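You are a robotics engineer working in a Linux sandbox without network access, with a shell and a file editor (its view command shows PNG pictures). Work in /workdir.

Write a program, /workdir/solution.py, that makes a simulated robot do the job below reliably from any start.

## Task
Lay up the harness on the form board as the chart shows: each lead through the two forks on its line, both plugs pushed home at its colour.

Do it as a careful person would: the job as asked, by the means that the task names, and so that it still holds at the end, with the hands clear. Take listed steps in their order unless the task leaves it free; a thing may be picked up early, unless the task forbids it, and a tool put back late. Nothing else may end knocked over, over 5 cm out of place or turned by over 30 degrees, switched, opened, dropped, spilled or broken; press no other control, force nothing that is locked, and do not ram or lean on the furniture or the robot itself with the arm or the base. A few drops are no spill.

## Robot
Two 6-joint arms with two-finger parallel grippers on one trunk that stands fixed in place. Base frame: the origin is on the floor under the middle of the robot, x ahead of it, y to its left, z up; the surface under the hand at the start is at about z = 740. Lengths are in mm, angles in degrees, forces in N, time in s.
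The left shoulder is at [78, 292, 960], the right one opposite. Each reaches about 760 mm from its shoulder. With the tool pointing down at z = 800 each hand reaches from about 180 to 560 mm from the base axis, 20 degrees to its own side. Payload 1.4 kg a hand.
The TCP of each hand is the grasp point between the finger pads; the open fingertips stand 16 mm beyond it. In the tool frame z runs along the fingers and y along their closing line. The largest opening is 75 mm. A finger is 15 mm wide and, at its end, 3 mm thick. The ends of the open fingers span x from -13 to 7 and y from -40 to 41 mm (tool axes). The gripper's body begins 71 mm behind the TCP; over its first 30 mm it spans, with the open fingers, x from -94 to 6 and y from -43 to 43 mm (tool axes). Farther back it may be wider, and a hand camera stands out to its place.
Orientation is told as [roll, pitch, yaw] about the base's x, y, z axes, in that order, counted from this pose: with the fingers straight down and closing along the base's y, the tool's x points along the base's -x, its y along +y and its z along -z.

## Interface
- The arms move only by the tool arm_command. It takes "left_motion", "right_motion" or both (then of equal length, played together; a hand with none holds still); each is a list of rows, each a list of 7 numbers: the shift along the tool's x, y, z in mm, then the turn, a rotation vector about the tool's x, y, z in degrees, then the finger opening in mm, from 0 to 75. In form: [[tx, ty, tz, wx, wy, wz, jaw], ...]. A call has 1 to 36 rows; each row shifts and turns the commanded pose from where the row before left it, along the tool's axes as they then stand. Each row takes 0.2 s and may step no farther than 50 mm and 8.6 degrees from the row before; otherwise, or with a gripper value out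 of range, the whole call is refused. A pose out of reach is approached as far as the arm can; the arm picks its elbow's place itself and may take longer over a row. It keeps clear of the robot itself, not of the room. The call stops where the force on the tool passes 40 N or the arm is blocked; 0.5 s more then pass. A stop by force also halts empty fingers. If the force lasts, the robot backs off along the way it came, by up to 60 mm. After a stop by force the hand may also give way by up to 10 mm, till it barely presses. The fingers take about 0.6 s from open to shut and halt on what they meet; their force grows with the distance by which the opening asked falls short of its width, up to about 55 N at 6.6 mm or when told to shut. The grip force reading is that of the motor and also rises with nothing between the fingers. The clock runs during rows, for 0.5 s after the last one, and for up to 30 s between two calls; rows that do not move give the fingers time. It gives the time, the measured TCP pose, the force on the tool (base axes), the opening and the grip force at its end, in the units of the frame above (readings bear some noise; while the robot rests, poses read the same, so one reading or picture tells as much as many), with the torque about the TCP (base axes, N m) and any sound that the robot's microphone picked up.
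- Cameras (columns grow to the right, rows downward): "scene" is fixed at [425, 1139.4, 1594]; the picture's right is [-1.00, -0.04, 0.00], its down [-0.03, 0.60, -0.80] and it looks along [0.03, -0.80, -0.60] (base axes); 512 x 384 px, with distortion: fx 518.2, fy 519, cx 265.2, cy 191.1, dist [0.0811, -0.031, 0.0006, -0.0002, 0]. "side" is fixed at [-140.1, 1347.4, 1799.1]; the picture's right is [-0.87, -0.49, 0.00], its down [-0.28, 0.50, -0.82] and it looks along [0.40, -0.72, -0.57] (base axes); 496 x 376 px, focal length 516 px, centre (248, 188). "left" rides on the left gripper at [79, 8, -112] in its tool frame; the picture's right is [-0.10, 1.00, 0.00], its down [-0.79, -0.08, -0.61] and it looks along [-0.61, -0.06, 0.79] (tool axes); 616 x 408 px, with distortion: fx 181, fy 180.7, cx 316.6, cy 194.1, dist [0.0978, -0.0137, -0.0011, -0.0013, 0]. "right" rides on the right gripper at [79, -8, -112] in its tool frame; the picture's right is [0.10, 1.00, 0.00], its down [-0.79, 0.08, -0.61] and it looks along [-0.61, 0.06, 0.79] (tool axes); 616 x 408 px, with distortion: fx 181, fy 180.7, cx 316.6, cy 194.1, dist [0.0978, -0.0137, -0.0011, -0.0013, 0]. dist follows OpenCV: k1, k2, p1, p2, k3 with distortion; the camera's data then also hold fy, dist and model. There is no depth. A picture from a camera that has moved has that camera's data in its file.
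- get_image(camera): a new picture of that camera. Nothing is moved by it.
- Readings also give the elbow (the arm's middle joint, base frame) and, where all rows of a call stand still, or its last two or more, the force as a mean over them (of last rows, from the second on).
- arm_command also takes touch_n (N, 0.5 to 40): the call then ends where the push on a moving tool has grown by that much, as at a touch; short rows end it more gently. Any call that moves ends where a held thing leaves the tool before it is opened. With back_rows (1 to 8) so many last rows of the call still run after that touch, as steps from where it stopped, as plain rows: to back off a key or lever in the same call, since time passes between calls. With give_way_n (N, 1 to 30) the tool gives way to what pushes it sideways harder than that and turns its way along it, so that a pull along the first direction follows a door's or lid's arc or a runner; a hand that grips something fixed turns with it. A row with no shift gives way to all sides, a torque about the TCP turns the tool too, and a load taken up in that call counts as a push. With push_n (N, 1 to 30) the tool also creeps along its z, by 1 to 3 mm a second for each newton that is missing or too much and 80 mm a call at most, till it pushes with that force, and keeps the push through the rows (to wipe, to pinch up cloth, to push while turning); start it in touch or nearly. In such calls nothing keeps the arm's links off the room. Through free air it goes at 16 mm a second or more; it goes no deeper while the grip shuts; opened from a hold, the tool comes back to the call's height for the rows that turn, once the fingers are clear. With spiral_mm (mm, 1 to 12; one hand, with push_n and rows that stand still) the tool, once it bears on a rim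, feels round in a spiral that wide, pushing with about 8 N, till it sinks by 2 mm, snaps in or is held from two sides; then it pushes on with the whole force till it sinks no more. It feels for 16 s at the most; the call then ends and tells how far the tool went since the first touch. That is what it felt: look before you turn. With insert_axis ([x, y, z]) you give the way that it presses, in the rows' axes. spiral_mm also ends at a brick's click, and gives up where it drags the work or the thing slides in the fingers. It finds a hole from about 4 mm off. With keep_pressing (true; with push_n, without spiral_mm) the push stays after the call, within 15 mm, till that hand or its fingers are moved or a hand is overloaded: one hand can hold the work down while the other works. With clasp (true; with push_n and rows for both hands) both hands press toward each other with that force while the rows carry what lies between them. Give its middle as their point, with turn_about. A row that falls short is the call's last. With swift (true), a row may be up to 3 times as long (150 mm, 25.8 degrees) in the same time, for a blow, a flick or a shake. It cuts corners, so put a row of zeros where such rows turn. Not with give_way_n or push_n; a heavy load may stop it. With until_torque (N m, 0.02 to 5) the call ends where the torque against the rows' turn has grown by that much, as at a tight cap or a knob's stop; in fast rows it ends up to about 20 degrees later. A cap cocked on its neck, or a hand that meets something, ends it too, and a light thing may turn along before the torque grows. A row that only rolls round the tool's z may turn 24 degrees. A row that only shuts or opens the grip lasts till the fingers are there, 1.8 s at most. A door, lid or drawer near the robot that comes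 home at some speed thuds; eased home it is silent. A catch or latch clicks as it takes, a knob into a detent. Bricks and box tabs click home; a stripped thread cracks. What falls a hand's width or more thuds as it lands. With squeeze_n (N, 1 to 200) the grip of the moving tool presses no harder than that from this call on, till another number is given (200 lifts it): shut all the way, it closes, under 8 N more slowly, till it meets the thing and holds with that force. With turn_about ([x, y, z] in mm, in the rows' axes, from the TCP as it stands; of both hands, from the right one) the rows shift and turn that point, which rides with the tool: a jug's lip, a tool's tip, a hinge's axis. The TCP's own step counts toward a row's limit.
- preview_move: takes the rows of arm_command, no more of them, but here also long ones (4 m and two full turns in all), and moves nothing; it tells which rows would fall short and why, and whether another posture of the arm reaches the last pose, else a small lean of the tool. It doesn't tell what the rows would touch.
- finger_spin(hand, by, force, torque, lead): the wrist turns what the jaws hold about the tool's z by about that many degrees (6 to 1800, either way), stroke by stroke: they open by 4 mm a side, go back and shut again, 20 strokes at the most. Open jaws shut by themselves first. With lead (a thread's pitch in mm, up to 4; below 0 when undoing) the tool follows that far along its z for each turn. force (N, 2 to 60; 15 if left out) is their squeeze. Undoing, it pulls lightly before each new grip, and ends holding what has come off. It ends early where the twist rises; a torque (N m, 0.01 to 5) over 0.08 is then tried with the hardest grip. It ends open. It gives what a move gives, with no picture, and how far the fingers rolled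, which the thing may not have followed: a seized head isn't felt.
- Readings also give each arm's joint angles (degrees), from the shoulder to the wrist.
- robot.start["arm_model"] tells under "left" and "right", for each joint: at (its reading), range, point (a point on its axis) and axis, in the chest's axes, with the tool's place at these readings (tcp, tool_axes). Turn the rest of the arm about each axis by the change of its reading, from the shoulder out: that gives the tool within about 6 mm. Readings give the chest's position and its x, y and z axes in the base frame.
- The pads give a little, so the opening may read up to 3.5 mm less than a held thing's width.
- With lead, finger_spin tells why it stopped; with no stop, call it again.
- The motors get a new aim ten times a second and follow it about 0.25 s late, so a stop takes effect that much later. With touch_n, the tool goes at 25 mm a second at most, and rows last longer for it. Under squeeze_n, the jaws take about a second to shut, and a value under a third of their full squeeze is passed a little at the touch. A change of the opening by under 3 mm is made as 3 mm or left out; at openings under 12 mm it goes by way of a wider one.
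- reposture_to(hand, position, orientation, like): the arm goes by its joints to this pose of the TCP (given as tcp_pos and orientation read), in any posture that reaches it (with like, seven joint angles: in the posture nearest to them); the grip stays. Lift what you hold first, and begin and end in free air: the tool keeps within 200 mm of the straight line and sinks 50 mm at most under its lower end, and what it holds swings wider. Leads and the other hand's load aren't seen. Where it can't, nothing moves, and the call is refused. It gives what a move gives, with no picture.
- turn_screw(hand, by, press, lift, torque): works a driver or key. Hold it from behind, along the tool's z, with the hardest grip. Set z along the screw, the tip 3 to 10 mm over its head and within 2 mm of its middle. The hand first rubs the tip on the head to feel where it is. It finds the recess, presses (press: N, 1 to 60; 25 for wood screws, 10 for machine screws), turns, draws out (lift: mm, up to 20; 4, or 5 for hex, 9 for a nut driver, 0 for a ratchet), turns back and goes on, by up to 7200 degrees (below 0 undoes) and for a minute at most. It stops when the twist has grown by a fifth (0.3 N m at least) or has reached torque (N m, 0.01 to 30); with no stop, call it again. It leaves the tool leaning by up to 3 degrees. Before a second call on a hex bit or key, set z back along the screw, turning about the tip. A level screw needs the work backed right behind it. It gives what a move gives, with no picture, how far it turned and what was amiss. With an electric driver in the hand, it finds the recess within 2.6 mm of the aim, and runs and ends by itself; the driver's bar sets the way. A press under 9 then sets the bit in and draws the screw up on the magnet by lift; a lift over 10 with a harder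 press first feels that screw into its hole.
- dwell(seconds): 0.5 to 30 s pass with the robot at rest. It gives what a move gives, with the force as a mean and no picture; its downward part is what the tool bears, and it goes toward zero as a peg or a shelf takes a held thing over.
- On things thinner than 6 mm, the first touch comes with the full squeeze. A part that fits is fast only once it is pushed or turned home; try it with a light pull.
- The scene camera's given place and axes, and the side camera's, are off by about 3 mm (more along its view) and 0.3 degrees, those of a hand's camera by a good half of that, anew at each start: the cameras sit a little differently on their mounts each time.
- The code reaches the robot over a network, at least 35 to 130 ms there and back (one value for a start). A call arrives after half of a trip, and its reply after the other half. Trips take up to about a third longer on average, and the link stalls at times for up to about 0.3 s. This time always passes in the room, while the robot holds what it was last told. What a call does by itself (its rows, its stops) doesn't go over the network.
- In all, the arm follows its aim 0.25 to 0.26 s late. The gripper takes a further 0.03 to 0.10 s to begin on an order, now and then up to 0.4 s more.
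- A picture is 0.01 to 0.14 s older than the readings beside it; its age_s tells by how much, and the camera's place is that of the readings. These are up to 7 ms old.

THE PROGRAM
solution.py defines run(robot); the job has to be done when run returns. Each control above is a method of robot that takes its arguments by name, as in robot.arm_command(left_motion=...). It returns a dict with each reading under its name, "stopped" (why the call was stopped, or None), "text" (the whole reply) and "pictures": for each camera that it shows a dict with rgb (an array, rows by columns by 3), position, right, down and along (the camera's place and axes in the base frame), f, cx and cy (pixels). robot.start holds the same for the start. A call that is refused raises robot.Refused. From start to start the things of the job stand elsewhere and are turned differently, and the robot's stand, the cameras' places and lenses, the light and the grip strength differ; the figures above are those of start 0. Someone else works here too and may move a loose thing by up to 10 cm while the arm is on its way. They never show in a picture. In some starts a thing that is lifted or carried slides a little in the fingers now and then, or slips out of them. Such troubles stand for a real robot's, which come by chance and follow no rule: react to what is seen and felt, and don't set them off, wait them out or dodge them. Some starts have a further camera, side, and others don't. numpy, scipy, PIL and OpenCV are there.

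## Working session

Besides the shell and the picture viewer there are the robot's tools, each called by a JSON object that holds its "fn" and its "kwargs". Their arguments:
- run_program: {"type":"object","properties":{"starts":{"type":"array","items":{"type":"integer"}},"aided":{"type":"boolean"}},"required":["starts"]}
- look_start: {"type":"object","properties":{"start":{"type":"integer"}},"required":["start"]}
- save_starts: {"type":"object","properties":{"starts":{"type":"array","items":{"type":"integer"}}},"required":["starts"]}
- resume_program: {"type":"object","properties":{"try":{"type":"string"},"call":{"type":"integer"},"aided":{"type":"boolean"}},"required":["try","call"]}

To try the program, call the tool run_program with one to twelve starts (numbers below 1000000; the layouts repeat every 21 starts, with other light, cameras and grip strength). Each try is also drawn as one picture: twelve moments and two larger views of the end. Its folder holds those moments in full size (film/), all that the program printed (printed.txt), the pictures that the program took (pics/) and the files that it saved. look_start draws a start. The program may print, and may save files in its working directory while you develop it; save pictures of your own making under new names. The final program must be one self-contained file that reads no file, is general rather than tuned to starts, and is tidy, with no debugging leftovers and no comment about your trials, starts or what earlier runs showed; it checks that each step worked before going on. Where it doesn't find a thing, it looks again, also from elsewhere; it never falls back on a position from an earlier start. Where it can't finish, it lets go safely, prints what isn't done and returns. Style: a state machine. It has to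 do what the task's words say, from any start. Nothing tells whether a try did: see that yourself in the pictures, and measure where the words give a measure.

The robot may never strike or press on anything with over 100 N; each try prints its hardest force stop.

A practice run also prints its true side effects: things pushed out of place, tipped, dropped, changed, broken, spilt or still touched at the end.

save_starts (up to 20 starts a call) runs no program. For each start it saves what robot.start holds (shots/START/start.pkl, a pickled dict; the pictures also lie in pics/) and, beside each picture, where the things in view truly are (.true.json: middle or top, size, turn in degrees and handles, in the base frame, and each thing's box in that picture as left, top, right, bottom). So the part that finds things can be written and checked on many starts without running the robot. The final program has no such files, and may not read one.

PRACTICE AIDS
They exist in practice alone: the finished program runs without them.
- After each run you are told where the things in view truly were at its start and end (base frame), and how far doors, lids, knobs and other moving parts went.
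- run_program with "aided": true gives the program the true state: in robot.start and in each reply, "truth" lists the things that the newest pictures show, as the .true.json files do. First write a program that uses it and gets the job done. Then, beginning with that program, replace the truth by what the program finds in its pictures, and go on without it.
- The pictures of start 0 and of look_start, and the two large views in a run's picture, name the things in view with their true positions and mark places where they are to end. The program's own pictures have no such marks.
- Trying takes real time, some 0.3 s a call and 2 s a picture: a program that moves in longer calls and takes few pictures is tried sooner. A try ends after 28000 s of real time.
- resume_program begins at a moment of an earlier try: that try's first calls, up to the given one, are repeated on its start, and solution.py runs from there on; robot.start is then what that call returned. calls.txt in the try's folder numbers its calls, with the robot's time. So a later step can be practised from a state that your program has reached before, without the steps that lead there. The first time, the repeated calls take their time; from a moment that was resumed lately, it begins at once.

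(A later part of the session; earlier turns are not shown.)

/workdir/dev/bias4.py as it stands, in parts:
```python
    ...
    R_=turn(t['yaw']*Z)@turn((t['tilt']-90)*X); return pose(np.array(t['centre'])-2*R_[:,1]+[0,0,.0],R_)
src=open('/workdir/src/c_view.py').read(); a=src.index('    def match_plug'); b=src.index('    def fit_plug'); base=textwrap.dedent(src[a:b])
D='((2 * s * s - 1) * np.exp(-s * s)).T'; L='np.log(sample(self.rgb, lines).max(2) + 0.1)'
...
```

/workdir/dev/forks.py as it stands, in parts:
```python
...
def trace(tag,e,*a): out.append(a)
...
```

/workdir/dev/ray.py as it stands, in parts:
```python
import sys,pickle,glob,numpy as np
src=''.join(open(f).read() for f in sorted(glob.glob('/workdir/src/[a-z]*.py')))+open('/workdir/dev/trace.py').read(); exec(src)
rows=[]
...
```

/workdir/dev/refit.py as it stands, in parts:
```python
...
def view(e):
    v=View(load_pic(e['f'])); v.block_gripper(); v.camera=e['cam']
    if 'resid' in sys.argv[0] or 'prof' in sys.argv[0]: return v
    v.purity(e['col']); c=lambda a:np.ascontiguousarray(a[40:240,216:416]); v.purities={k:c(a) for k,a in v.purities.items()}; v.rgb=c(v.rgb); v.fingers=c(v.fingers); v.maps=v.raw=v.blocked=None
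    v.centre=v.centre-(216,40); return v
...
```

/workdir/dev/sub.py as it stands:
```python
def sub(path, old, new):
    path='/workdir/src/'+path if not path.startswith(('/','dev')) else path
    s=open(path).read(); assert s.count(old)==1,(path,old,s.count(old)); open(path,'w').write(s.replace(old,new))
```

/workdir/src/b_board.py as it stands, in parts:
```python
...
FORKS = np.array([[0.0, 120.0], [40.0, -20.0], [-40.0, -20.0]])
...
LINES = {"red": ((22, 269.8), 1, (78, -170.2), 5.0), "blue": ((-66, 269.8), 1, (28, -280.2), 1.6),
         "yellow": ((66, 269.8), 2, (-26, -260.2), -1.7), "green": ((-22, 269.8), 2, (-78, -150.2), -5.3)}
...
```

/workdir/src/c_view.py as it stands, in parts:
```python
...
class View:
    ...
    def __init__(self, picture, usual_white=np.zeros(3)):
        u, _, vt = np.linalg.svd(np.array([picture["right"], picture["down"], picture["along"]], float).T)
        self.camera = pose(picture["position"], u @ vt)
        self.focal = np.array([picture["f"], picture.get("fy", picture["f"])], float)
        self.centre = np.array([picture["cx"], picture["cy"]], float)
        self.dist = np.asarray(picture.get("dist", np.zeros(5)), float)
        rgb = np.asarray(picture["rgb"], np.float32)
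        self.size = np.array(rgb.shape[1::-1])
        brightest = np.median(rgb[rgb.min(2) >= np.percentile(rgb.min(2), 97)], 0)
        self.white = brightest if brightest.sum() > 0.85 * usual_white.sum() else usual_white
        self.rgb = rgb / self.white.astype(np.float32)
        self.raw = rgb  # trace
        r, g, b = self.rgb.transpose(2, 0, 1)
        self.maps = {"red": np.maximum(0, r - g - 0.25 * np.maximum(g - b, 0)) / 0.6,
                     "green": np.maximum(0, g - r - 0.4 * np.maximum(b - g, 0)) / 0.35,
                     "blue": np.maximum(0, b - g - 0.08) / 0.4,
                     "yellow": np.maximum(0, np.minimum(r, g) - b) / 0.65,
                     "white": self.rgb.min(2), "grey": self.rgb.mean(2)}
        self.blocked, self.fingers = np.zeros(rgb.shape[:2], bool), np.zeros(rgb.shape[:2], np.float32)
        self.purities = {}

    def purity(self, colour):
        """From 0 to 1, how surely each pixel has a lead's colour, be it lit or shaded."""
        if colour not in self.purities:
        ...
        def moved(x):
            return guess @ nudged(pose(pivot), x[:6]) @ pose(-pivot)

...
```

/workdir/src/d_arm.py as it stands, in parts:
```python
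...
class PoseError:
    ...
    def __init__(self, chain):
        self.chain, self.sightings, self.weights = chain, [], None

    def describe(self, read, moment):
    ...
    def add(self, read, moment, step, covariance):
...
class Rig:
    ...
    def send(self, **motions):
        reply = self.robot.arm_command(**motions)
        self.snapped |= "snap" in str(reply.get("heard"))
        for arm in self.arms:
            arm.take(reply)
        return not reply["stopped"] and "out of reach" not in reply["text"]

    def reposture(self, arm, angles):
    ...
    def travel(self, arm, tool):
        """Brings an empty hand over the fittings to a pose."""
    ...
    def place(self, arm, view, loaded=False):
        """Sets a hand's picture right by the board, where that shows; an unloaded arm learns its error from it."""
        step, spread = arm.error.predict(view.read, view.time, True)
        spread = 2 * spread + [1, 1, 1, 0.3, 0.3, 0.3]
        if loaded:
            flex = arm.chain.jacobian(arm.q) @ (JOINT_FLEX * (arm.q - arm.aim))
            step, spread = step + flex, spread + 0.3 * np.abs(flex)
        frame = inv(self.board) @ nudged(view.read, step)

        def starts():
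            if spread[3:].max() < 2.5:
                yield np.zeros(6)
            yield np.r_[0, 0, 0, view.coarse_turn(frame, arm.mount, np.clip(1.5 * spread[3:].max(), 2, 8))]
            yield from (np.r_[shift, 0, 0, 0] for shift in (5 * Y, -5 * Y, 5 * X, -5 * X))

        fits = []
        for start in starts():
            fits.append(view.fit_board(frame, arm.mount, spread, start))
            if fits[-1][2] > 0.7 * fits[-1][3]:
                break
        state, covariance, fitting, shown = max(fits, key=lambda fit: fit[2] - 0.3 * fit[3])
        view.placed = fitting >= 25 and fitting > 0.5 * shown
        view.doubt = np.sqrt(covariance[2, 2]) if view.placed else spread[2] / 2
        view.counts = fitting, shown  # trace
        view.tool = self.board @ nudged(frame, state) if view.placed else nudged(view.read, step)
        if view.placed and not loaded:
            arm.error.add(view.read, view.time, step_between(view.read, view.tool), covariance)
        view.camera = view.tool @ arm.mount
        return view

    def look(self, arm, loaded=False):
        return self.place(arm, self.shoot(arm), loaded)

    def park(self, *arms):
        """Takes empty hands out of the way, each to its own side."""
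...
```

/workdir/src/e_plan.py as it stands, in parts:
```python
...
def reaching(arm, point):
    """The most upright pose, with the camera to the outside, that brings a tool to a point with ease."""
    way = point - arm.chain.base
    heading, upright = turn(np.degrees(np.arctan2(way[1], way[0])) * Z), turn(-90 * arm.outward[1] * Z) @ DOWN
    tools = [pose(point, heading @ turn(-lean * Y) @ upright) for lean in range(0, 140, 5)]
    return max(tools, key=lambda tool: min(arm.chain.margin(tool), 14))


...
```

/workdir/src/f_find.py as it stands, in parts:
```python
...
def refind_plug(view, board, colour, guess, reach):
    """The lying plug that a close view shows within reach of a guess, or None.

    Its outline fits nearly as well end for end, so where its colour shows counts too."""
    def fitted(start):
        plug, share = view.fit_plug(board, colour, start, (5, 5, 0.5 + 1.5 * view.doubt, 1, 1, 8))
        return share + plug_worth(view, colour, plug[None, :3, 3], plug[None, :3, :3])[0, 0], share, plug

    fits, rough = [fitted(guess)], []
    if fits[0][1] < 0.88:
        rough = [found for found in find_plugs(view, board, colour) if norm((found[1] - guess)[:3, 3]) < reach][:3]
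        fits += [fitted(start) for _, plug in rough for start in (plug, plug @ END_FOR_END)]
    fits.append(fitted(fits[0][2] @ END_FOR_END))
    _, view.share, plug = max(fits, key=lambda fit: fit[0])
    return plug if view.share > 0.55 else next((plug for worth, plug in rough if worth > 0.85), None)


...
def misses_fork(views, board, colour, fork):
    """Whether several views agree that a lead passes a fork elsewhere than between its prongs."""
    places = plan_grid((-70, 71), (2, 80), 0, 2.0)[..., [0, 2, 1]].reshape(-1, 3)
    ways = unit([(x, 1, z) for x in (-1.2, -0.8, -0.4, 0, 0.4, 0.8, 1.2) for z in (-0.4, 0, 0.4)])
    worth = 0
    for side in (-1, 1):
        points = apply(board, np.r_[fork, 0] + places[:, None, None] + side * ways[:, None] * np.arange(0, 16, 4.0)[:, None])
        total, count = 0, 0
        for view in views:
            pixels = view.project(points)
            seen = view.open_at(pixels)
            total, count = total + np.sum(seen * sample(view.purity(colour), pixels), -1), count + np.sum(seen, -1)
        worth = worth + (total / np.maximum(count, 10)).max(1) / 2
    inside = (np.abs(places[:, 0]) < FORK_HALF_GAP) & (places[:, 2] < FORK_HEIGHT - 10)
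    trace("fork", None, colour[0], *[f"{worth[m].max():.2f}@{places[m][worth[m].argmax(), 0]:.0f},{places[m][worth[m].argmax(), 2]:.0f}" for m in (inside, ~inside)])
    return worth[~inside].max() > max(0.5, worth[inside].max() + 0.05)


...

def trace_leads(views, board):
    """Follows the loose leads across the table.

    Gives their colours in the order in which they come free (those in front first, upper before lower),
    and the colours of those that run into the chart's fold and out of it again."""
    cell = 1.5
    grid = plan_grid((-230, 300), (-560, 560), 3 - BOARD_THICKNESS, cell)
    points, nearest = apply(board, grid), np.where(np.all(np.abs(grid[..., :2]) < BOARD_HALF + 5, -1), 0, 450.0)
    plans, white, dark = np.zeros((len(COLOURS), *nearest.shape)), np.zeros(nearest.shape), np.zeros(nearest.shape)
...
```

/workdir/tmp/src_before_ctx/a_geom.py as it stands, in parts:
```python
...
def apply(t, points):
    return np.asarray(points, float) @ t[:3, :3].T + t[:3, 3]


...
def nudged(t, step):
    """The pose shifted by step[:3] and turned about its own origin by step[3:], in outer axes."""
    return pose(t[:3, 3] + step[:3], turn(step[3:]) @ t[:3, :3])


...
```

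```bash
cd /workdir; cat src/g_*.py
```

```text
# ---------------------------------------------------------------- handling one plug

LOOSE, HELD, HOME, SEATED = "lying loose", "held", "home and held", "in its socket and let go"
# How far a plug may be off its guess, along and about its own axes.
GRIPPED_SPREAD, HELD_SPREAD = (2, 3, 0.7, 2, 3, 6), (0.5, 1.5, 0.25, 4, 1, 3)
SLID_SPREAD, SEATED_SPREAD = (1.5, 5, 1.5, 14, 10, 6), (0.7, 5, 0.3, 1.5, 0.7, 4)
WIDE_SPANS = (14, 11, 8, 6, 4, 3, 2.5, 2.5)
# How deep the nose is when it has reached the latch, and the widest gap that shows beside a plug that is home.
AT_LATCH, HOME_GAP = 4.5, 1.7
TOUCH_FORCE, FEED_FORCES, HOME_FORCES = 2.0, (7, 9, 11, 13), (28, 33, 38, 43)


class End:
    """One end of a lead with the hand that works it."""

    def __init__(self, rig, colour, index):
        self.rig, self.colour, self.index, self.arm = rig, colour, index, rig.arms[index]
        self.socket = rig.board @ socket_poses(colour)[index]
        self.mouth, self.stops = self.socket @ pose(BODY_HALF[1] * Y), (self.socket, self.before_socket(18))
        self.state, self.lying, self.hold, self.berth = LOOSE, None, None, None
        self.grip, self.square, self.misses = None, False, 0

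    def before_socket(self, gap):
        return self.socket @ pose([0, -NOSE_LENGTH - gap, 0])

    def tool_for(self, plug):
        return plug @ inv(self.hold)

    def eased(self, plug, most=60):
        """The tool's pose that carries the plug there, rolled about the lead no more than reach and room ask for."""
        tools = {roll: self.tool_for(plug @ pose(rotation=turn(roll * Y))) for roll in range(-most, most + 1, 5)}
        return tools[max(tools, key=lambda roll: min(room(self.arm, self.rig.board, tools[roll]), 12) - 0.1 * abs(roll))]

    @property
    def plug(self):
        return self.lying if self.state == LOOSE else self.arm.tool @ self.hold if self.state == HELD else self.socket

    def rest_level(self):
        board = self.rig.board
        lying = board[2, 3] + rest_height(apply(inv(board), self.lying[:3, 3])) + BODY_HALF[2]
        return lying if self.state == LOOSE else self.socket[2, 3]

    def sight(self, reach=150):
        """Finds the lying plug anew, within reach of where it was; tells whether it is there."""
        view = self.rig.look(self.arm)
        plug = refind_plug(view, self.rig.board, self.colour, self.lying, reach)
        trace("sight", self, view, self.lying if plug is None else plug, view.share, view.doubt)
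        if plug is not None:
            plug = self.arm.tool @ inv(view.tool) @ plug
        self.lying = None if plug is None else facing(plug[:3, 3], plug[:3, 1])
        return plug is not None

    def plan(self):
        """The cost of the best grip on the lying plug, that grip, and whether it is square: fit for the socket too."""
        for stops in (self.stops, ()):
            plan = plan_grip(self.arm, self.rig.board, self.lying, stops)
            if plan:
                return *plan, bool(stops)
        return np.inf, None, False

    def pick(self, grip, square):
        """Takes the plug by its boot; tells whether the hand holds it. Breaks off if the plug has moved.

        The fingers come down behind the plug's body and close up to it. Where the hand leans, the lower one leads,
        so that the upper can't ride onto the body, and slides along the table till it is under the boot."""
        rig, arm, planned = self.rig, self.arm, self.lying
        slant, outward = abs(grip[0, 2]), np.sign(grip[0, 2]) * X
        askew = pose(BOOT, turn(-11 * grip[0, 2] * Z)) @ pose(-BOOT)
        short, under, ahead = -9 * slant ** 2, max(0, 10 * slant - 4), 5 + 4 * slant
        press = -4 - 6 * slant - 14 * max(0, slant - 0.5) if self.state == LOOSE else 0

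        def tool(forth, out, height):
            return {arm: self.lying @ pose(forth * Y + out * outward + height * Z) @ askew @ grip}

        def way_to(forth, out):
            return (tool(forth, out, 0)[arm] - arm.tool)[:3, 3] * (1, 1, 0)

        arm.jaw = 17
        for height in (70, 20)[int(norm((arm.tool - tool(-7, short, 40)[arm])[:3, 3]) < 40):]:
            if not (rig.travel(arm, tool(-7, short, height)[arm]) and self.sight()):
                return False
            change = step_between(planned, self.lying)
            if norm(change[:3]) > 25 or abs(change[5]) > 12:
                return False
        for _ in range(3):
            if norm(way_to(-7, short)) > 2 and not rig.move(tool(-7, short, 15), stride=6):
                return False
        if norm(way_to(-7, short)) > 6 or not rig.move(tool(-7, short, 2), stride=5):
            return False
        trace("low", self, step_between(tool(-7, short, 2)[arm], arm.tool)[:3] @ self.lying[:3, :3])
        arm.jaw = 12.5
        shifts = way_to(-7, short / 4) + slant * Z, (ahead + 6) * self.lying[:3, 1]
        rig.shift_joints(arm, *[arm.joint_step(np.r_[shift, 0, 0, 0], FINGERTIP * Z) for shift in shifts])
        rig.move(tool(ahead, short / 4, press), tool(ahead, under, press - 4 * slant), stride=2.5, touching=True)
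        rig.set_jaws({arm: 0})
        self.lying = self.lying @ askew
        if self.measure_grip(grip, slant) and (self.sits_square() or not square):
            self.state, self.grip, self.square = HELD, grip, square
        else:
            self.let_go()
        return self.state == HELD

    def measure_grip(self, grip, slant):
        """Finds how the plug sits in the fingers that have just shut; tells whether they hold its boot."""
        view = self.rig.look(self.arm, loaded=True)
        shift = apply(view.tool @ inv(grip), BOOT) - apply(self.lying, BOOT)
        guess = shifted(self.lying, np.r_[shift[:2], 0.5 + self.rest_level() - self.lying[2, 3]])
        spread = GRIPPED_SPREAD + np.array([0, 0, view.doubt, 4 * slant, 10 * slant, 0])
        plug, share = view.fit_plug(self.rig.board, self.colour, guess, spread, BOOT, WIDE_SPANS)
        self.hold = inv(view.tool) @ plug
        trace("shut", self, view, plug, share, self.arm.force)
        return share > 0.5 and self.holds_boot() and (self.misses > 0 or self.arm.width > 5.5)

    def holds_boot(self):
        """Whether the fingers are on the boot, and not on the thinner lead behind it."""
        return 4.5 < self.arm.width < 8.5 and apply(self.hold, BOOT)[2] < FINGERTIP + 1

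    def sits_square(self):
        """Whether the fingers hold the whole boot, well inside their tips."""
        boot = apply(self.hold, BOOT)
        return self.arm.width > 6.1 and boot[0] < 5.5 and boot[2] < FINGERTIP - 1.5

    def follow(self, view):
        """Follows the plug's slipping in the fingers; tells whether it shows there."""
        guess, board = view.tool @ self.hold, self.rig.board
        plug, share = view.fit_plug(board, self.colour, guess, HELD_SPREAD, BOOT)
        if share < 0.7:
            slid, better = view.fit_plug(board, self.colour, guess, SLID_SPREAD, BOOT, WIDE_SPANS)
            if better > share + 0.15:
                plug, share = slid, better
        if share > 0.55:
            self.hold = inv(view.tool) @ plug
        self.share = share  # trace
        return share > 0.3

    def check_hold(self):
        """Tells whether the fingers still hold the lead; a plug that has slid in them will want a new grip."""
        view = self.rig.look(self.arm)
        self.square = self.follow(view) and self.square and self.sits_square()
        if self.arm.width < 1.5:
            self.state, self.lying = LOOSE, None
        trace("hold", self, view, view.tool @ self.hold, self.share)
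        return self.state == HELD

    def let_go(self):
        """Opens the fingers a little and draws them up and away from the plug."""
        self.rig.set_jaws({self.arm: 16})
        tool = self.arm.tool
        clear = shifted(tool, -14 * tool[:3, 2] - 3 * tool[:3, 0] + 4 * Z)
        self.rig.move({self.arm: clear}, {self.arm: shifted(clear, 35 * Z)}, stride=12, touching=True)

    def watch(self, loaded=True):
        """Notes where the nose's tip and the boot stand from the socket's mouth, and how deep the nose is in it.

        A picture tells least along its line of sight; so the depth is read where that line meets the socket's axis."""
        view = self.rig.look(self.arm, loaded)
        shows = self.follow(view)
        self.nose, self.boot = apply(inv(self.mouth) @ view.tool @ self.hold, [NOSE_TIP, BOOT])
        sight = self.nose - apply(inv(self.mouth), view.camera[:3, 3])
        self.unsure = unit(sight * (1, 0, 1))
        nearest = self.nose - sight * (self.nose @ self.unsure) / (sight @ self.unsure)
        in_line = shows and self.holds_boot() and norm(nearest[::2]) < 1.7 and -10 < self.nose @ self.unsure < 8
        self.depth = nearest[1] if in_line else -np.inf
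        trace("nose", self, view, view.tool @ self.hold, self.share, self.nose, max(self.depth, -9.9), self.boot, apply(self.hold, BOOT), self.arm.width)

    def sits_home(self):
        """Looks from above, and in doubt once more from elsewhere, whether the plug sits all the way in its socket."""
        for shift in (45 * Z, 55 * Z + 20 * self.arm.outward):
            self.rig.travel(self.arm, shifted(self.socket @ self.grip, shift))
            view = self.rig.look(self.arm)
            plug, share = view.fit_plug(self.rig.board, self.colour, self.socket, SEATED_SPREAD, BODY_HALF[1] * Y)
            gap = -apply(inv(self.mouth) @ plug, BODY_HALF * [(-1, 1, 0), (1, 1, 0)])[:, 1].min()
            trace("seated", self, view, plug, share, gap)
            if share > 0.55 and gap < HOME_GAP:
                return True
        return False

    def change(self, shift=(0, 0, 0), force=0.0, roll=0.0):
        """The change of the joints that shifts the nose (socket's axes), adds to its push and rolls it."""
        arm, axes, nose = self.arm, self.socket[:3, :3], apply(self.hold, NOSE_TIP)
        return arm.joint_step(np.r_[axes @ shift, roll * axes[:, 1]], nose) + arm.yield_to(force * axes[:, 1], nose)

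    def work(self, *changes, loaded=True):
        done = self.rig.shift_joints(self.arm, *changes)
        self.watch(loaded)
        return done and self.holds_boot()

    def caught(self):
        """Whether the nose has sunk into the mouth. One that rests well below it would seem just as deep."""
        return self.depth >= AT_LATCH or self.depth + self.nose[1] > 1.6 and self.nose @ self.unsure < 5

    def find_mouth(self):
        """Sets the nose lightly on the socket's face and sweeps it, along the line of sight, till its chamfer catches."""
        self.rig.move({self.arm: self.tool_for(self.before_socket(8))}, stride=6)
        self.watch(loaded=False)
        for _ in range(3):
            if norm(self.nose[::2]) > 2.5 or self.nose[1] < -9:
                self.work(self.change(-self.nose - 5 * Y), loaded=False)
        for count in range(8):
            along = self.nose @ self.unsure
            aside, way = self.nose * (1, 0, 1) - along * self.unsure, -1 if along > 2.5 else 1
            start, end = -way * max(4, abs(along)), way * min(7 + count, 10)
            changes = [self.change((start - along) * self.unsure - aside),
                       self.change((max(0, -self.nose[1]) + (count > 0)) * Y, TOUCH_FORCE * (count == 0))]
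            if norm(aside) < 3.5:
                changes += [self.change((end - start) / 3 * self.unsure)] * 3 + [self.change((2 * way - end) * self.unsure)]
            trace("sweep", self)
            if not self.work(*changes):
                return False
            if self.caught():
                return True
        return False

    def feed(self):
        """Keeps the boot in line and rolls the caught nose to and fro till it slides in up to the latch."""
        for count, more in enumerate(np.diff([TOUCH_FORCE, *FEED_FORCES])):
            if self.depth >= AT_LATCH or not self.caught():
                break
            roll = 5 + 2 * count
            trace("work", self)
            self.work(self.change(1.5 * Y - self.boot * (1, 0, 1), more),
                      *[self.change(roll=share * roll) for share in (1, -2, 1)])
        return self.depth >= AT_LATCH

    def push_home(self):
        """Gives the fed plug short, ever firmer pushes; tells whether it has snapped home."""
        arm = self.arm
        for force in HOME_FORCES:
            rest, push = arm.q + arm.sag + self.change(6 * Y - self.boot * (1, 0, 1)), self.change(force=1)
            forces = [*np.arange(12, force, 5), force, force, force, *np.arange(force - 6, 2, -6), 2, 2]
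            self.rig.play({arm: [arm.command_for(rest + f * push) for f in forces]})
            trace("push", self, force, "snap" * self.rig.snapped or "-", self.arm.force)
            self.watch()
            if self.rig.snapped or self.depth < AT_LATCH:
                break
        return self.rig.snapped

    def withdraw(self):
        """Takes the push off the plug and draws it straight back till it is clear of the socket."""
        self.work(self.arm.q + self.arm.sag - self.arm.aim, self.change(-(max(self.nose[1], 0) + 12) * Y))
        for _ in range(8):
            if self.nose[1] > -5 and self.holds_boot():
                self.work(self.change(-4 * Y, -2), *[self.change(roll=roll) for roll in (3, -6, 3)])
        return self.nose[1] <= -5

    def unplug(self):
        """Draws a plug that is home, and still in the fingers, out of its socket."""
        self.state = HELD
        self.watch()
        self.withdraw()

    def take_back(self):
        """Grips a plug that was left in its socket again and draws it out. One that isn't there counts as loose."""
        for _ in range(3):
            self.lying = self.socket
            if self.pick(self.grip, True):
                self.unplug()
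            elif self.lying is None:
                self.state = LOOSE
            if self.state != SEATED:
                break

    def insert(self):
        """Takes the plug from before its socket home, or back again; tells whether it is home."""
        self.rig.snapped = False
        if self.find_mouth() and self.feed() and self.push_home():
            self.state = HOME
        else:
            self.withdraw()
        return self.state == HOME
```

```bash
cd /workdir; cat src/h_*.py
```

```text
# ---------------------------------------------------------------- the job, as a state machine

# How far before the board's middle a lead is laid out, how far apart the hands keep, and the slack between them.
LANE, HAND_GAP, SLACK = 145.0, 310.0, 10.0
STEPS_PER_LEAD = 44


class Setback(Exception):
    """A carrying move was stopped, or a plug is no longer held."""


class Job:
    """Each state is a method that does its step, checks it and returns the next state."""

    def __init__(self, robot):
        self.rig = Rig(robot)
        self.leads, self.waiting, self.caught, self.routed, self.done = {}, [], set(), set(), set()
        self.colour, self.ends, self.steps, self.swapped, self.dragging = None, [], 0, False, False

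    def run(self):
        state = self.find_the_board
        while state:
            trace("STATE", None, state.__name__, self.colour)
            self.steps += 1
            try:
                state = state()
            except (Setback, self.rig.robot.Refused):
                state = self.take_stock
            if self.steps > STEPS_PER_LEAD and state != self.next_lead:
                state, self.steps = self.give_up_lead, 0

    # ---- helpers

    def those(self, state):
        return [end for end in self.ends if end.state == state]

    def carry(self, *stages, stride):
        if not self.rig.move(*stages, stride=stride):
            raise Setback

    def check_holds(self):
        if not all([end.check_hold() for end in self.those(HELD)]):
            raise Setback

    def lane_spot(self, end, out):
        """Where a plug lies in front of the board, so far out to its hand's side."""
        middle = np.array([self.rig.board[0, 3] - LANE, 0, TABLE_HEIGHT + BODY_HALF[2]])
        return facing(middle + out * end.arm.outward, end.arm.outward)

    def put_down(self, spots):
        """Lowers the held plugs to their spots and lets go of those that want a better grip."""
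        self.carry({end.arm: end.eased(shifted(spot, 16 * Z), 25) for end, spot in spots.items()}, stride=20)
        for end, spot in spots.items():
            if not end.square:
                end.check_hold()
                self.carry({end.arm: end.eased(shifted(spot, 3 * Z), 25)}, stride=6)
                end.let_go()
                end.state, end.lying, end.misses = LOOSE, spot, 0

    def aloft(self):
        """How high over the board the lower of the held plugs is."""
        return min(end.plug[2, 3] for end in self.those(HELD)) - self.rig.board[2, 3]

    def lookouts(self):
        """Pairs of poses from which the hands survey the table on both sides of the board."""
        for x, y, lean in ((400, 330, 0), (540, 380, 25), (520, 230, 25), (420, 500, 0), (540, 500, 30)):
            yield {arm: pose(np.array([x, 0, 930]) + y * arm.outward,
                             turn(-lean * Y) @ turn(-90 * arm.outward[1] * Z) @ DOWN) for arm in self.rig.arms}

    # ---- states

    def find_the_board(self):
        rig = self.rig
        views = {name: View(rig.robot.start["pictures"][name]) for name in rig.fixed}
        for lookout in (*self.lookouts(), None):
            boards = {name: find_board(view) for name, view in views.items()}
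            found = [board for board in boards.values() if board is not None]
            if found or not lookout:
                break
            rig.move(lookout)
            views = {name: rig.picture(name) for name in rig.fixed}
        if not found:
            return self.finish
        x, y = np.mean([board[:2, 3] for board in found], 0)
        yaw = np.mean([turn_of(board[:3, :3])[2] for board in found])
        rig.board = pose((x, y, TABLE_HEIGHT + BOARD_THICKNESS), turn(yaw * Z))
        for name, board in boards.items():
            if board is not None:
                rig.fixed[name] = rig.board @ inv(board) @ views[name].camera
        return self.calibrate

    def calibrate(self):
        """Finds how each camera sits on its hand, by the fingertips, and each arm's error, by the board."""
        rig = self.rig
        views, tips = {arm: [] for arm in rig.arms}, {}
        for count, (x, y) in enumerate(((-150, 150), (-110, 175), (-135, 200), (-95, 155), (-165, 185))):
            rig.move({arm: rig.board @ pose(np.array([x, 0, 125]) + y * arm.outward, turn(-15 * Y) @ DOWN)
                      for arm in rig.arms})
            for arm in rig.arms:
                views[arm].append(rig.shoot(arm))
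                tips[arm] = fingertips(views[arm], arm.mount, WIDEST)
            if count > 0 and all(tip is not None for tip in tips.values()):
                break
        for arm in rig.arms:
            if tips[arm] is not None:
                arm.mount = shifted(arm.mount, np.clip(TIPS_SEEN - tips[arm], -7, 7))
            arm.white = np.median([view.white for view in views[arm]], 0)
            for view in views[arm]:
                rig.place(arm, view)
            trace("tips", None, tips[arm], [view.counts for view in views[arm]])
        return self.survey

    def survey(self):
        """Looks along both sides of the board to see in which order the leads come free.

        Each lead has a second turn, in which it is checked once more or tried again.
        One that is caught in the chart's fold is left alone: pulling it would drag the chart along."""
        rig, views = self.rig, []
        for x, y in ((-130, 120), (-130, -120), (130, -120), (130, 120)):
            points = {arm: apply(rig.board, (x, y, 110) + 170 * arm.outward) for arm in rig.arms}
            rig.move({arm: reaching(arm, within_reach(arm, point)) for arm, point in points.items()})
            views += [rig.look(arm) for arm in rig.arms]
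        rig.move(next(self.lookouts()))
        order, self.caught = trace_leads(views, rig.board)
        self.waiting = 2 * [colour for colour in order if colour not in self.caught]
        self.leads = {colour: [End(rig, colour, index) for index in (0, 1)] for colour in COLOURS}
        return self.next_lead

    def next_lead(self):
        if not self.waiting:
            return self.finish
        self.colour, self.steps, self.swapped, self.dragging = self.waiting.pop(0), 0, False, False
        self.ends = self.leads[self.colour]
        for end in self.ends:
            end.lying, end.misses = None, 0
        return self.inspect_plugs if self.those(SEATED) else self.locate

    def locate(self):
        """Looks for the loose plugs whose places aren't known, from more and more places."""
        rig = self.rig
        missing = [end for end in self.those(LOOSE) if end.lying is None]
        if not missing:
            return self.pick
        known = [end.plug for end in self.ends if end not in missing]
        free = [end.arm for end in self.those(LOOSE)]
        sightings = []
        for lookout in (None, *self.lookouts()):
            if lookout:
                for arm in free:
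                    rig.travel(arm, lookout[arm])
            for view in [rig.overview(name) for name in rig.fixed] + [rig.look(arm) for arm in free]:
                sightings.append(find_plugs(view, rig.board, self.colour))
            plugs = likeliest_plugs(sightings, known, LEAD_LENGTH[self.colour])
            if plugs:
                for end, plug in zip(missing, sorted(plugs, key=lambda p: -p[1, 3])):
                    other = next(p for p in known + plugs if p is not plug)
                    end.lying = pointing_away(plug, other, LEAD_LENGTH[self.colour])
                    trace("found", end, plug[:3, 3], turn_of(plug[:3, :3])[2].round(), end.lying is not plug)
                return self.pick
        return self.hoist if self.those(HELD) else self.give_up_lead

    def pick(self):
        """Takes the loose plugs, the easier first, each in its hand.

        After misses any grip will do that carries the plug to a better place.
        If neither hand can take its plug, they try each other's."""
        first, second = self.ends
        plans = {end: end.plan() for end in self.those(LOOSE)}
        for end in sorted(plans, key=lambda end: plans[end][0]):
            _, grip, square = plans[end]
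            if self.those(HELD) and first.plug[1, 3] - second.plug[1, 3] < HAND_GAP:
                break
            tries = 2 if self.those(HELD) and not square else 5
            square = square and end.misses < 2
            trace("plan", end, square, grip is not None and rt(grip))
            other = self.ends[1 - end.index]
            if other.state == LOOSE and norm((other.arm.tool - end.lying)[:2, 3]) < HAND_GAP + 50:
                self.rig.park(other.arm)
            end.berth = end.lying if square else None
            if grip is not None and end.misses < tries and not end.pick(grip, square):
                end.misses += 1
                return self.pick if end.lying is not None else self.locate
        if self.those(HELD):
            return self.hoist if self.those(LOOSE) else self.lift
        if self.swapped:
            return self.give_up_lead
        self.rig.park(*self.rig.arms)
        first.lying, second.lying, first.misses, second.misses, self.swapped = second.lying, first.lying, 1, 1, True
        return self.pick

    def hoist(self):
        """Lifts the lead by its one held plug till it hangs free, and pays it out in front of the board.

        Every other time it is drawn on a little, which turns a free plug that has fallen askew into line."""
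        (held,), (free,) = self.those(HELD), self.those(LOOSE)
        rig, arm, length = self.rig, held.arm, LEAD_LENGTH[self.colour]
        rig.park(free.arm)
        start = arm.tool[:3, 3] + 90 * Z
        foot = start - length / 2 * arm.outward if free.lying is None else free.lying[:3, 3]
        hanging, clear = TABLE_HEIGHT + length - 10, TABLE_HEIGHT + length + 90
        over = within_reach(arm, np.r_[foot[:2], hanging])
        landing = self.lane_spot(held, 130 - length / 2)[:3, 3] * (1, 1, 0) + 15 * X
        rise = [start + (over - start) * (1 - np.cos(a), 1 - np.cos(a), np.sin(a)) for a in np.radians((25, 50, 70, 90))]
        self.carry({arm: shifted(arm.tool, 40 * Z)}, *[{arm: reaching(arm, point)} for point in rise], stride=18)
        trace("hang", held)
        self.carry(*[{arm: reaching(arm, point)} for point in (within_reach(arm, np.r_[over[:2], clear]), landing + clear * Z)], stride=10)
        trace("hang", held)
        self.check_holds()
        spot = self.lane_spot(held, 100 + length / 2 + 75 * self.dragging)
        touch, low = landing + hanging * Z, spot[:3, 3] + 120 * Z
        self.carry(*[{arm: reaching(arm, touch + (low - touch) * share)} for share in np.linspace(0, 1, 6)], stride=14)
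        self.check_holds()
        free.lying, free.misses, self.dragging = None, 0, not self.dragging
        self.put_down({held: spot})
        return self.locate

    def lift(self):
        """Raises both plugs till the lead between them hangs above the forks."""
        span = norm((self.ends[0].plug - self.ends[1].plug)[:2, 3])
        sag = np.sqrt(max(0, LEAD_LENGTH[self.colour] ** 2 - span ** 2)) / 2
        height = self.rig.board[2, 3] + np.clip(sag + 30, 135, 260)
        self.routed.discard(self.colour)
        self.carry({end.arm: shifted(end.arm.tool, 30 * Z) for end in self.ends},
                   {end.arm: end.eased(shifted(end.plug, (height - end.plug[2, 3]) * Z)) for end in self.ends}, stride=20)
        self.check_holds()
        return self.lay if all(end.square for end in self.ends) else self.set_down

    def set_down(self):
        """Lays the lead out where its plugs can be gripped squarely: back where it lay, or in front of the board."""
        length, spots = LEAD_LENGTH[self.colour], {end: end.berth for end in self.ends}
        first, second = spots.values()
        if first is None or second is None or abs(norm((first - second)[:3, 3]) - length + 2 * SLACK) > 30:
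            spots = {end: self.lane_spot(end, length / 2 - SLACK) for end in self.ends}
        self.carry({end.arm: end.eased(shifted(spots[end], (self.aloft() + 5) * Z)) for end in self.ends}, stride=25)
        self.check_holds()
        self.put_down(spots)
        return self.pick

    def lay(self):
        """Lowers the lead, held by both plugs, into its two forks, and brings the first plug before its socket.

        It goes down taut, since a slack lead may bow to one side, and is then left to sag into the forks.
        The second plug swings round its fork at full stretch, so that no slack drapes over another socket."""
        board, (first, second) = self.rig.board, self.ends

        def over(height, slack):
            places = zip(self.ends, laying_poses(self.colour, slack))
            return {end.arm: end.eased(shifted(board @ place, height * Z)) for end, place in places}

        self.carry(over(max(85, self.aloft() - 50), SLACK), over(85, SLACK), stride=25)
        self.check_holds()
        self.carry(over(75, -2), over(0, -2), over(0, SLACK), stride=12)
        fork = apply(board, np.r_[FORKS[LINES[self.colour][1]], 0])
        laid = ((board @ laying_poses(self.colour, SLACK)[1])[:3, 3] - fork) * (1, 1, 0)
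        way = unit((second.socket[:3, 3] - fork) * (1, 1, 0))

        def stretched(length, way):
            return second.eased(facing(fork + length * way + 58 * Z, way))

        used = norm(apply(inv(board), first.socket[:3, 3])[:2] - FORKS[0]) + norm(FORKS[1] - FORKS[0]) + 15
        self.carry({second.arm: stretched(norm(laid) + 4, unit(unit(laid) + way))}, {second.arm: stretched(norm(laid) + 4, way)},
                   {first.arm: first.tool_for(shifted(first.before_socket(18), 22 * Z)),
                    second.arm: stretched(LEAD_LENGTH[self.colour] - used, way)}, stride=10)
        return self.plug_in

    def plug_in(self):
        """Brings the next held plug before its socket and pushes it home."""
        end = self.those(HELD)[0]
        self.carry({end.arm: end.tool_for(shifted(end.before_socket(18), (22, 32)[end.index] * Z))},
                   {end.arm: end.tool_for(end.before_socket(18))}, stride=10)
        for _ in range(3):
            if not (end.check_hold() and end.holds_boot()):
                break
            if end.insert():
                return self.plug_in if self.those(HELD) else self.release
        end.square = False
        return self.take_stock

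    def release(self):
        for end in self.those(HOME):
            end.let_go()
            end.state = SEATED
        return self.inspect_plugs

    def inspect_plugs(self):
        """Looks whether both plugs sit home; one that doesn't is drawn out and plugged in anew."""
        faulty = [end for end in self.ends if end.state != SEATED or not end.sits_home()]
        if not faulty:
            return self.next_lead if self.colour in self.done else self.inspect_forks
        self.done.discard(self.colour)
        for end in faulty:
            if end.state == SEATED:
                end.take_back()
        return self.plug_in if all(end.state == HELD for end in faulty) else self.take_stock

    def inspect_forks(self):
        """Looks from several places whether the lead runs through both its forks."""
        rig, arm, views = self.rig, self.rig.arms[0], []
        if self.colour not in self.routed:
            rig.park(rig.arms[1])
            for x, y in ((-60, 90), (30, 90), (45, -40), (-55, -40)):
                rig.travel(arm, reaching(arm, apply(rig.board, (x, y, 100))))
                views.append(rig.look(arm))
                trace("survey", self.ends[0], views[-1], self.ends[0].socket, 0.0)
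            rig.park(arm)
            if any([misses_fork(views, rig.board, self.colour, fork) for fork in FORKS[[0, LINES[self.colour][1]]]]):
                return self.take_stock
        self.routed.add(self.colour)
        self.done.add(self.colour)
        return self.next_lead

    def take_stock(self):
        """After a setback, sees what the hands still hold, frees the plugs from their sockets and starts afresh."""
        for end in self.those(HOME):
            end.unplug()
        for end in self.those(HELD):
            end.check_hold()
        for end in self.those(LOOSE):
            end.let_go()
            end.lying, end.misses = None, 0
        for end in self.those(SEATED):
            end.take_back()
        return self.give_up_lead if self.those(SEATED) else self.locate if self.those(LOOSE) else self.lift

    def give_up_lead(self):
        """Lets go of the lead; what hangs free of the board is laid down in front of it first."""
        if self.those(HELD) and self.aloft() > 70:
            for end in self.ends:
                end.square = False
            with contextlib.suppress(Setback):
                self.put_down({end: self.lane_spot(end, LEAD_LENGTH[self.colour] / 2 - SLACK) for end in self.those(HELD)})
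        for end in self.those(HELD) + self.those(HOME):
            end.let_go()
            end.state = SEATED if end.state == HOME else LOOSE
        self.rig.park(*self.rig.arms)
        return self.next_lead

    def finish(self):
        if self.leads:
            self.rig.park(*self.rig.arms)
        for colour in COLOURS:
            if colour not in self.done:
                print(f"Not done: the {colour} lead" + (", which is caught in the chart." if colour in self.caught else "."))


def run(robot):
    Job(robot).run()
```

```bash
cd /workdir; cp -r src tmp/src_before_tidy; cat dev/sub.py; python3 - <<'EOF'
exec(open('/workdir/dev/sub.py').read())
# --- fork views
sub('h_job.py','''        self.leads, self.waiting, self.caught, self.routed, self.done = {}, [], set(), set(), set()
        self.colour, self.ends, self.steps, self.swapped, self.dragging = None, [], 0, False, False
''','''        self.leads, self.waiting, self.caught, self.done, self.fork_views = {}, [], set(), set(), []
        self.colour, self.ends, self.steps, self.swapped, self.dragging = None, [], 0, False, False
''')
sub('h_job.py','''            self.steps += 1
            try:
                state = state()
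            except (Setback, self.rig.robot.Refused):
''','''            if state not in (self.next_lead, self.inspect_plugs, self.inspect_forks):
                self.fork_views = []
            self.steps += 1
            try:
                state = state()
            except Setback:
''')
sub('h_job.py','''        self.routed.discard(self.colour)
''','')
sub('h_job.py','''            return self.next_lead if self.colour in self.done else self.inspect_forks
        self.done.discard(self.colour)
''','''            return self.inspect_forks
''')
sub('h_job.py','''        self.ends = self.leads[self.colour]
''','''        self.ends = self.leads[self.colour]
        self.done.discard(self.colour)
''')
sub('h_job.py','''        """Looks from several places whether the lead runs through both its forks."""
        rig, arm, views = self.rig, self.rig.arms[0], []
        if self.colour not in self.routed:
            rig.park(rig.arms[1])
            for x, y in ((-60, 90), (30, 90), (45, -40), (-55, -40)):
                rig.travel(arm, reaching(arm, apply(rig.board, (x, y, 100))))
                views.append(rig.look(arm))
                trace("survey", self.ends[0], views[-1], self.ends[0].socket, 0.0)
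            rig.park(arm)
            if any([misses_fork(views, rig.board, self.colour, fork) for fork in FORKS[[0, LINES[self.colour][1]]]]):
                return self.take_stock
        self.routed.add(self.colour)
''','''        """Looks from several places whether the lead runs through both its forks; pictures serve till a lead is moved."""
        rig, arm = self.rig, self.rig.arms[0]
        if not self.fork_views:
            rig.park(rig.arms[1])
            for x, y in ((-60, 90), (30, 90), (45, -40), (-55, -40)):
                rig.travel(arm, reaching(arm, apply(rig.board, (x, y, 100))))
                self.fork_views.append(rig.look(arm))
                trace("survey", self.ends[0], self.fork_views[-1], self.ends[0].socket, 0.0)
            rig.park(arm)
        if any(misses_fork(self.fork_views, rig.board, self.colour, fork) for fork in FORKS[[0, LINES[self.colour][1]]]):
            return self.take_stock
''')
sub('f_find.py','max(0.5, worth[inside].max() + 0.05)','max(0.57, worth[inside].max() + 0.05)')
# --- names
sub('f_find.py','def trace_leads(','def follow_leads(')
sub('h_job.py','trace_leads(','follow_leads(')
sub('f_find.py','''    _, view.share, plug = max(fits, key=lambda fit: fit[0])
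    return plug if view.share > 0.55''','''    _, share, plug = max(fits, key=lambda fit: fit[0])
    view.share = share  # trace
    return plug if share > 0.55''')
# --- refused calls
sub('d_arm.py','''        reply = self.robot.arm_command(**motions)
''','''        try:
            reply = self.robot.arm_command(**motions)
        except self.robot.Refused as e:
            trace("refused", None, e)
            return False
''')
# --- attributes
sub('d_arm.py','''        self.chain, self.sightings, self.weights = chain, [], None
''','''        self.chain, self.sightings = chain, []
        self.known, self.inverse, self.weights = [], None, None
''')
sub('g_end.py','''        self.grip, self.square, self.misses = None, False, 0
''','''        self.grip, self.square, self.misses = None, False, 0
        self.nose, self.boot, self.unsure, self.depth = None, None, None, -np.inf
''')
sub('c_view.py','''        self.purities = {}
''','''        self.purities = {}
        # For a hand's picture: the tool's read and true pose, the time, and the doubt (mm) about its height.
        self.read, self.tool, self.time, self.doubt = None, None, 0.0, 0.0
''')
sub('d_arm.py','''        view.placed = fitting >= 25 and fitting > 0.5 * shown
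        view.doubt = np.sqrt(covariance[2, 2]) if view.placed else spread[2] / 2
''','''        placed = fitting >= 25 and fitting > 0.5 * shown
        view.doubt = np.sqrt(covariance[2, 2]) if placed else spread[2] / 2
''')
sub('d_arm.py','''nudged(frame, state) if view.placed else nudged(view.read, step)
        if view.placed and not loaded:''','''nudged(frame, state) if placed else nudged(view.read, step)
        if placed and not loaded:''')
EOF
grep -n "placed" src/*.py; grep -n "\.force\|\.raw\|\.counts\|\.share" src/*.py
```

```text
def sub(path, old, new):
    path='/workdir/src/'+path if not path.startswith(('/','dev')) else path
    s=open(path).read(); assert s.count(old)==1,(path,old,s.count(old)); open(path,'w').write(s.replace(old,new))
src/d_arm.py:249:        """A picture from a fixed camera, placed as the board has shown it to stand."""
src/d_arm.py:288:        placed = fitting >= 25 and fitting > 0.5 * shown
src/d_arm.py:289:        view.doubt = np.sqrt(covariance[2, 2]) if placed else spread[2] / 2
src/d_arm.py:291:        view.tool = self.board @ nudged(frame, state) if placed else nudged(view.read, step)
src/d_arm.py:292:        if placed and not loaded:
src/c_view.py:46:        self.raw = rgb  # trace
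src/d_arm.py:82:        self.force = np.array(reply[self.side + "_contact_force"])  # trace
src/d_arm.py:290:        view.counts = fitting, shown  # trace
src/f_find.py:114:    view.share = share  # trace
src/g_end.py:48:        trace("sight", self, view, self.lying if plug is None else plug, view.share, view.doubt)
src/g_end.py:112:        trace("shut", self, view, plug, share, self.arm.force)
src/g_end.py:134:        self.share = share  # trace
src/g_end.py:143:        trace("hold", self, view, view.tool @ self.hold, self.share)
src/g_end.py:165:        trace("nose", self, view, view.tool @ self.hold, self.share, self.nose, max(self.depth, -9.9), self.boot, apply(self.hold, BOOT), self.arm.width)
src/g_end.py:233:            trace("push", self, force, "snap" * self.rig.snapped or "-", self.arm.force)
src/h_job.py:112:            trace("tips", None, tips[arm], [view.counts for view in views[arm]])
```

```bash
cd /workdir; python3 - <<'EOF'
s=open('src/a_geom.py').read()
doc='''"""Lays up a harness of four leads on a form board with two arms.

Each lead is taken by its plugs, one in each hand, lowered into its two forks and plugged in at its colour.
The board, the leads and the plugs are found in the pictures. The hand cameras also correct the arms' readings.

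The states of the job (class Job):
    first:              find_the_board > calibrate > survey
    for each lead:      next_lead > locate > pick > lift > lay > plug_in > release > inspect_plugs > inspect_forks
    for a better grip:  hoist or set_down, then locate or pick again
    after a setback:    take_stock; if nothing helps, give_up_lead
    last:               finish
"""

'''
if not s.startswith('"""'): open('src/a_geom.py','w').write(doc+s)
EOF
cat > dev/final.py <<'EOF'
import glob,re,sys,ast
parts=[]
for f in sorted(glob.glob('/workdir/src/[a-z]*.py')):
    out=[]
    for l in open(f).read().rstrip('\n').split('\n'):
        if l.strip().startswith('trace(') or l.endswith('# trace'): continue
        out.append(l.replace('Refused as e:','Refused:'))
    parts.append('\n'.join(out).strip('\n'))
s='\n\n\n'.join(parts)+'\n'
assert 'trace' not in s
ast.parse(s)
open(sys.argv[1] if len(sys.argv)>1 else '/workdir/solution.py','w').write(s)
print(len(s.split('\n')),'lines; longest',max(map(len,s.split('\n'))))
EOF
python3 dev/final.py tmp/final.py; python3 -m pyflakes tmp/final.py 2>&1 | head; python3 -m pycodestyle --max-line-length=130 tmp/final.py 2>&1 | head -3; awk 'length>120{print NR": "length}' tmp/final.py | wc -l; awk 'length>120{print NR": "$0}' tmp/final.py
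```

```text
1687 lines; longest 139
python3.13: No module named pyflakes
python3.13: No module named pycodestyle
23
193:             rectangle(np.array([x, y + 11.2 * way, HOUSING_HEIGHT + 0.3]), 13.05 * X, 9.1 * Y, 1, "label", colour, (5, 7))
400:         free &= ~ray_hits_boxes(on_board, apply(inv(board), self.camera[:3, 3]) - on_board, HOUSINGS + [[-1.5], [1.5]], 1)
410:         """Looks across the plug's outline for the edge of its colour, and across its nose for the shade at both ends."""
421:         found, ok = best_peaks(np.where(outline[:, None], pure @ falling, 4.5 * shading), offsets[5:-5], 0.35, 0.8 * span)
427:             share = np.einsum("nij,nj->ni", colours - other[:, None], own - other) / (norm(own - other)[:, None] ** 2 + 1e-6)
511:                 + np.kron(smooth, np.diag([4, 4, 4, 0.5, 0.5, 0.5])) + np.kron(local, np.diag([1, 1, 1, 0.1, 0.1, 0.1])))
571:         return self.chain.forward(np.clip(angles, np.maximum(low, [-360, -360, FOREARM_ANGLE + 12, -360, 0, -360]), high))
654:             reply = self.robot.reposture_to(hand=arm.side, position=command[:3, 3].tolist(), orientation=orientation.tolist(),
828:     best, plug = None, shifted(plug, (board[2, 3] + rest_height(apply(inv(board), plug[:3, 3])) + BODY_HALF[2] - plug[2, 3]) * Z)
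945:         worth = worth + sign * np.sum(seen * sample(view.purity(colour), pixels), -1) / np.maximum(seen.sum(-1), 0.7 * len(probes))
958:     count, _, _, middles = cv2.connectedComponentsWithStats(cv2.dilate(peaks.astype(np.uint8), np.ones((3, 3), np.uint8)))
1027:         points = apply(board, np.r_[fork, 0] + places[:, None, None] + side * ways[:, None] * np.arange(0, 16, 4.0)[:, None])
1116:         return tools[max(tools, key=lambda roll: min(room(self.arm, self.rig.board, tools[roll]), 12) - 0.1 * abs(roll))]
1270:         """Sets the nose lightly on the socket's face and sweeps it, along the line of sight, till its chamfer catches."""
1283:                 changes += [self.change((end - start) / 3 * self.unsure)] * 3 + [self.change((2 * way - end) * self.unsure)]
1548:         rise = [start + (over - start) * (1 - np.cos(a), 1 - np.cos(a), np.sin(a)) for a in np.radians((25, 50, 70, 90))]
1550:         self.carry(*[{arm: reaching(arm, point)} for point in (within_reach(arm, np.r_[over[:2], clear]), landing + clear * Z)], stride=10)
1566:                    {end.arm: end.eased(shifted(end.plug, (height - end.plug[2, 3]) * Z)) for end in self.ends}, stride=20)
1603:         self.carry({second.arm: stretched(norm(laid) + 4, unit(unit(laid) + way))}, {second.arm: stretched(norm(laid) + 4, way)},
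1638:         """Looks from several places whether the lead runs through both its forks; pictures serve till a lead is moved."""
1646:         if any(misses_fork(self.fork_views, rig.board, self.colour, fork) for fork in FORKS[[0, LINES[self.colour][1]]]):
1670:                 self.put_down({end: self.lane_spot(end, LEAD_LENGTH[self.colour] / 2 - SLACK) for end in self.those(HELD)})
1682:                 print(f"Not done: the {colour} lead" + (", which is caught in the chart." if colour in self.caught else "."))
```

```bash
cd /workdir; cat > dev/unused.py <<'EOF'
import ast,sys,collections,builtins
src=open(sys.argv[1]).read(); t=ast.parse(src)
loads=collections.Counter(); attrl=collections.Counter(); attrs=collections.Counter()
for n in ast.walk(t):
    if isinstance(n,ast.Name) and isinstance(n.ctx,ast.Load): loads[n.id]+=1
    if isinstance(n,ast.Attribute): (attrl if isinstance(n.ctx,ast.Load) else attrs)[n.attr]+=1
for n in t.body:
    if isinstance(n,(ast.FunctionDef,ast.ClassDef)) and not loads[n.name]: print('unused def',n.name)
    if isinstance(n,ast.Assign):
        for m in ast.walk(n):
            if isinstance(m,ast.Name) and isinstance(m.ctx,ast.Store) and not loads[m.id]: print('unused const',m.id)
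    if isinstance(n,ast.ClassDef):
        for m in n.body:
            if isinstance(m,ast.FunctionDef) and not attrl[m.name] and not m.name.startswith('__'): print('unused method',m.name)
for a in attrs:
    if not attrl[a]: print('attr never read',a)
for f in ast.walk(t):
    if isinstance(f,ast.FunctionDef):
        st={m.id for m in ast.walk(f) if isinstance(m,ast.Name) and isinstance(m.ctx,ast.Store)}|{a.arg for a in f.args.args}
        ld={m.id for m in ast.walk(f) if isinstance(m,ast.Name) and isinstance(m.ctx,ast.Load)}
        for v in st-ld-{'_','self'}: print('unused local',f.name,v)
# undefined
glob={m.id for n in t.body for m in ast.walk(n) if isinstance(n,ast.Assign) and isinstance(m,ast.Name) and isinstance(m.ctx,ast.Store)}|{n.name for n in t.body if isinstance(n,(ast.FunctionDef,ast.ClassDef))}|{(a.asname or a.name) for n in t.body if isinstance(n,(ast.Import,ast.ImportFrom)) for a in n.names}
def check(f,outer):
    st={m.id for m in ast.walk(f) if isinstance(m,ast.Name) and isinstance(m.ctx,ast.Store)}|{m.arg for m in ast.walk(f) if isinstance(m,ast.arg)}|{m.name for m in ast.walk(f) if isinstance(m,ast.FunctionDef)}
    for m in ast.walk(f):
        if isinstance(m,ast.Name) and isinstance(m.ctx,ast.Load) and m.id not in st|outer and not hasattr(builtins,m.id): print('undefined',f.name,m.id)
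for n in t.body:
    if isinstance(n,ast.FunctionDef): check(n,glob)
    if isinstance(n,ast.ClassDef):
        for m in n.body:
            if isinstance(m,ast.FunctionDef): check(m,glob)
print('longest functions',sorted([(f.end_lineno-f.lineno+1,f.name) for f in ast.walk(t) if isinstance(f,ast.FunctionDef)])[::-1][:8])
EOF
python3 dev/unused.py tmp/final.py
```

```text
unused const _
unused const _
unused const _
unused def run
longest functions [(40, 'pick'), (31, 'plug_edges'), (31, 'follow_leads'), (31, 'find_plugs'), (28, 'place'), (28, 'match_board'), (27, 'pick'), (26, 'lay')]
```

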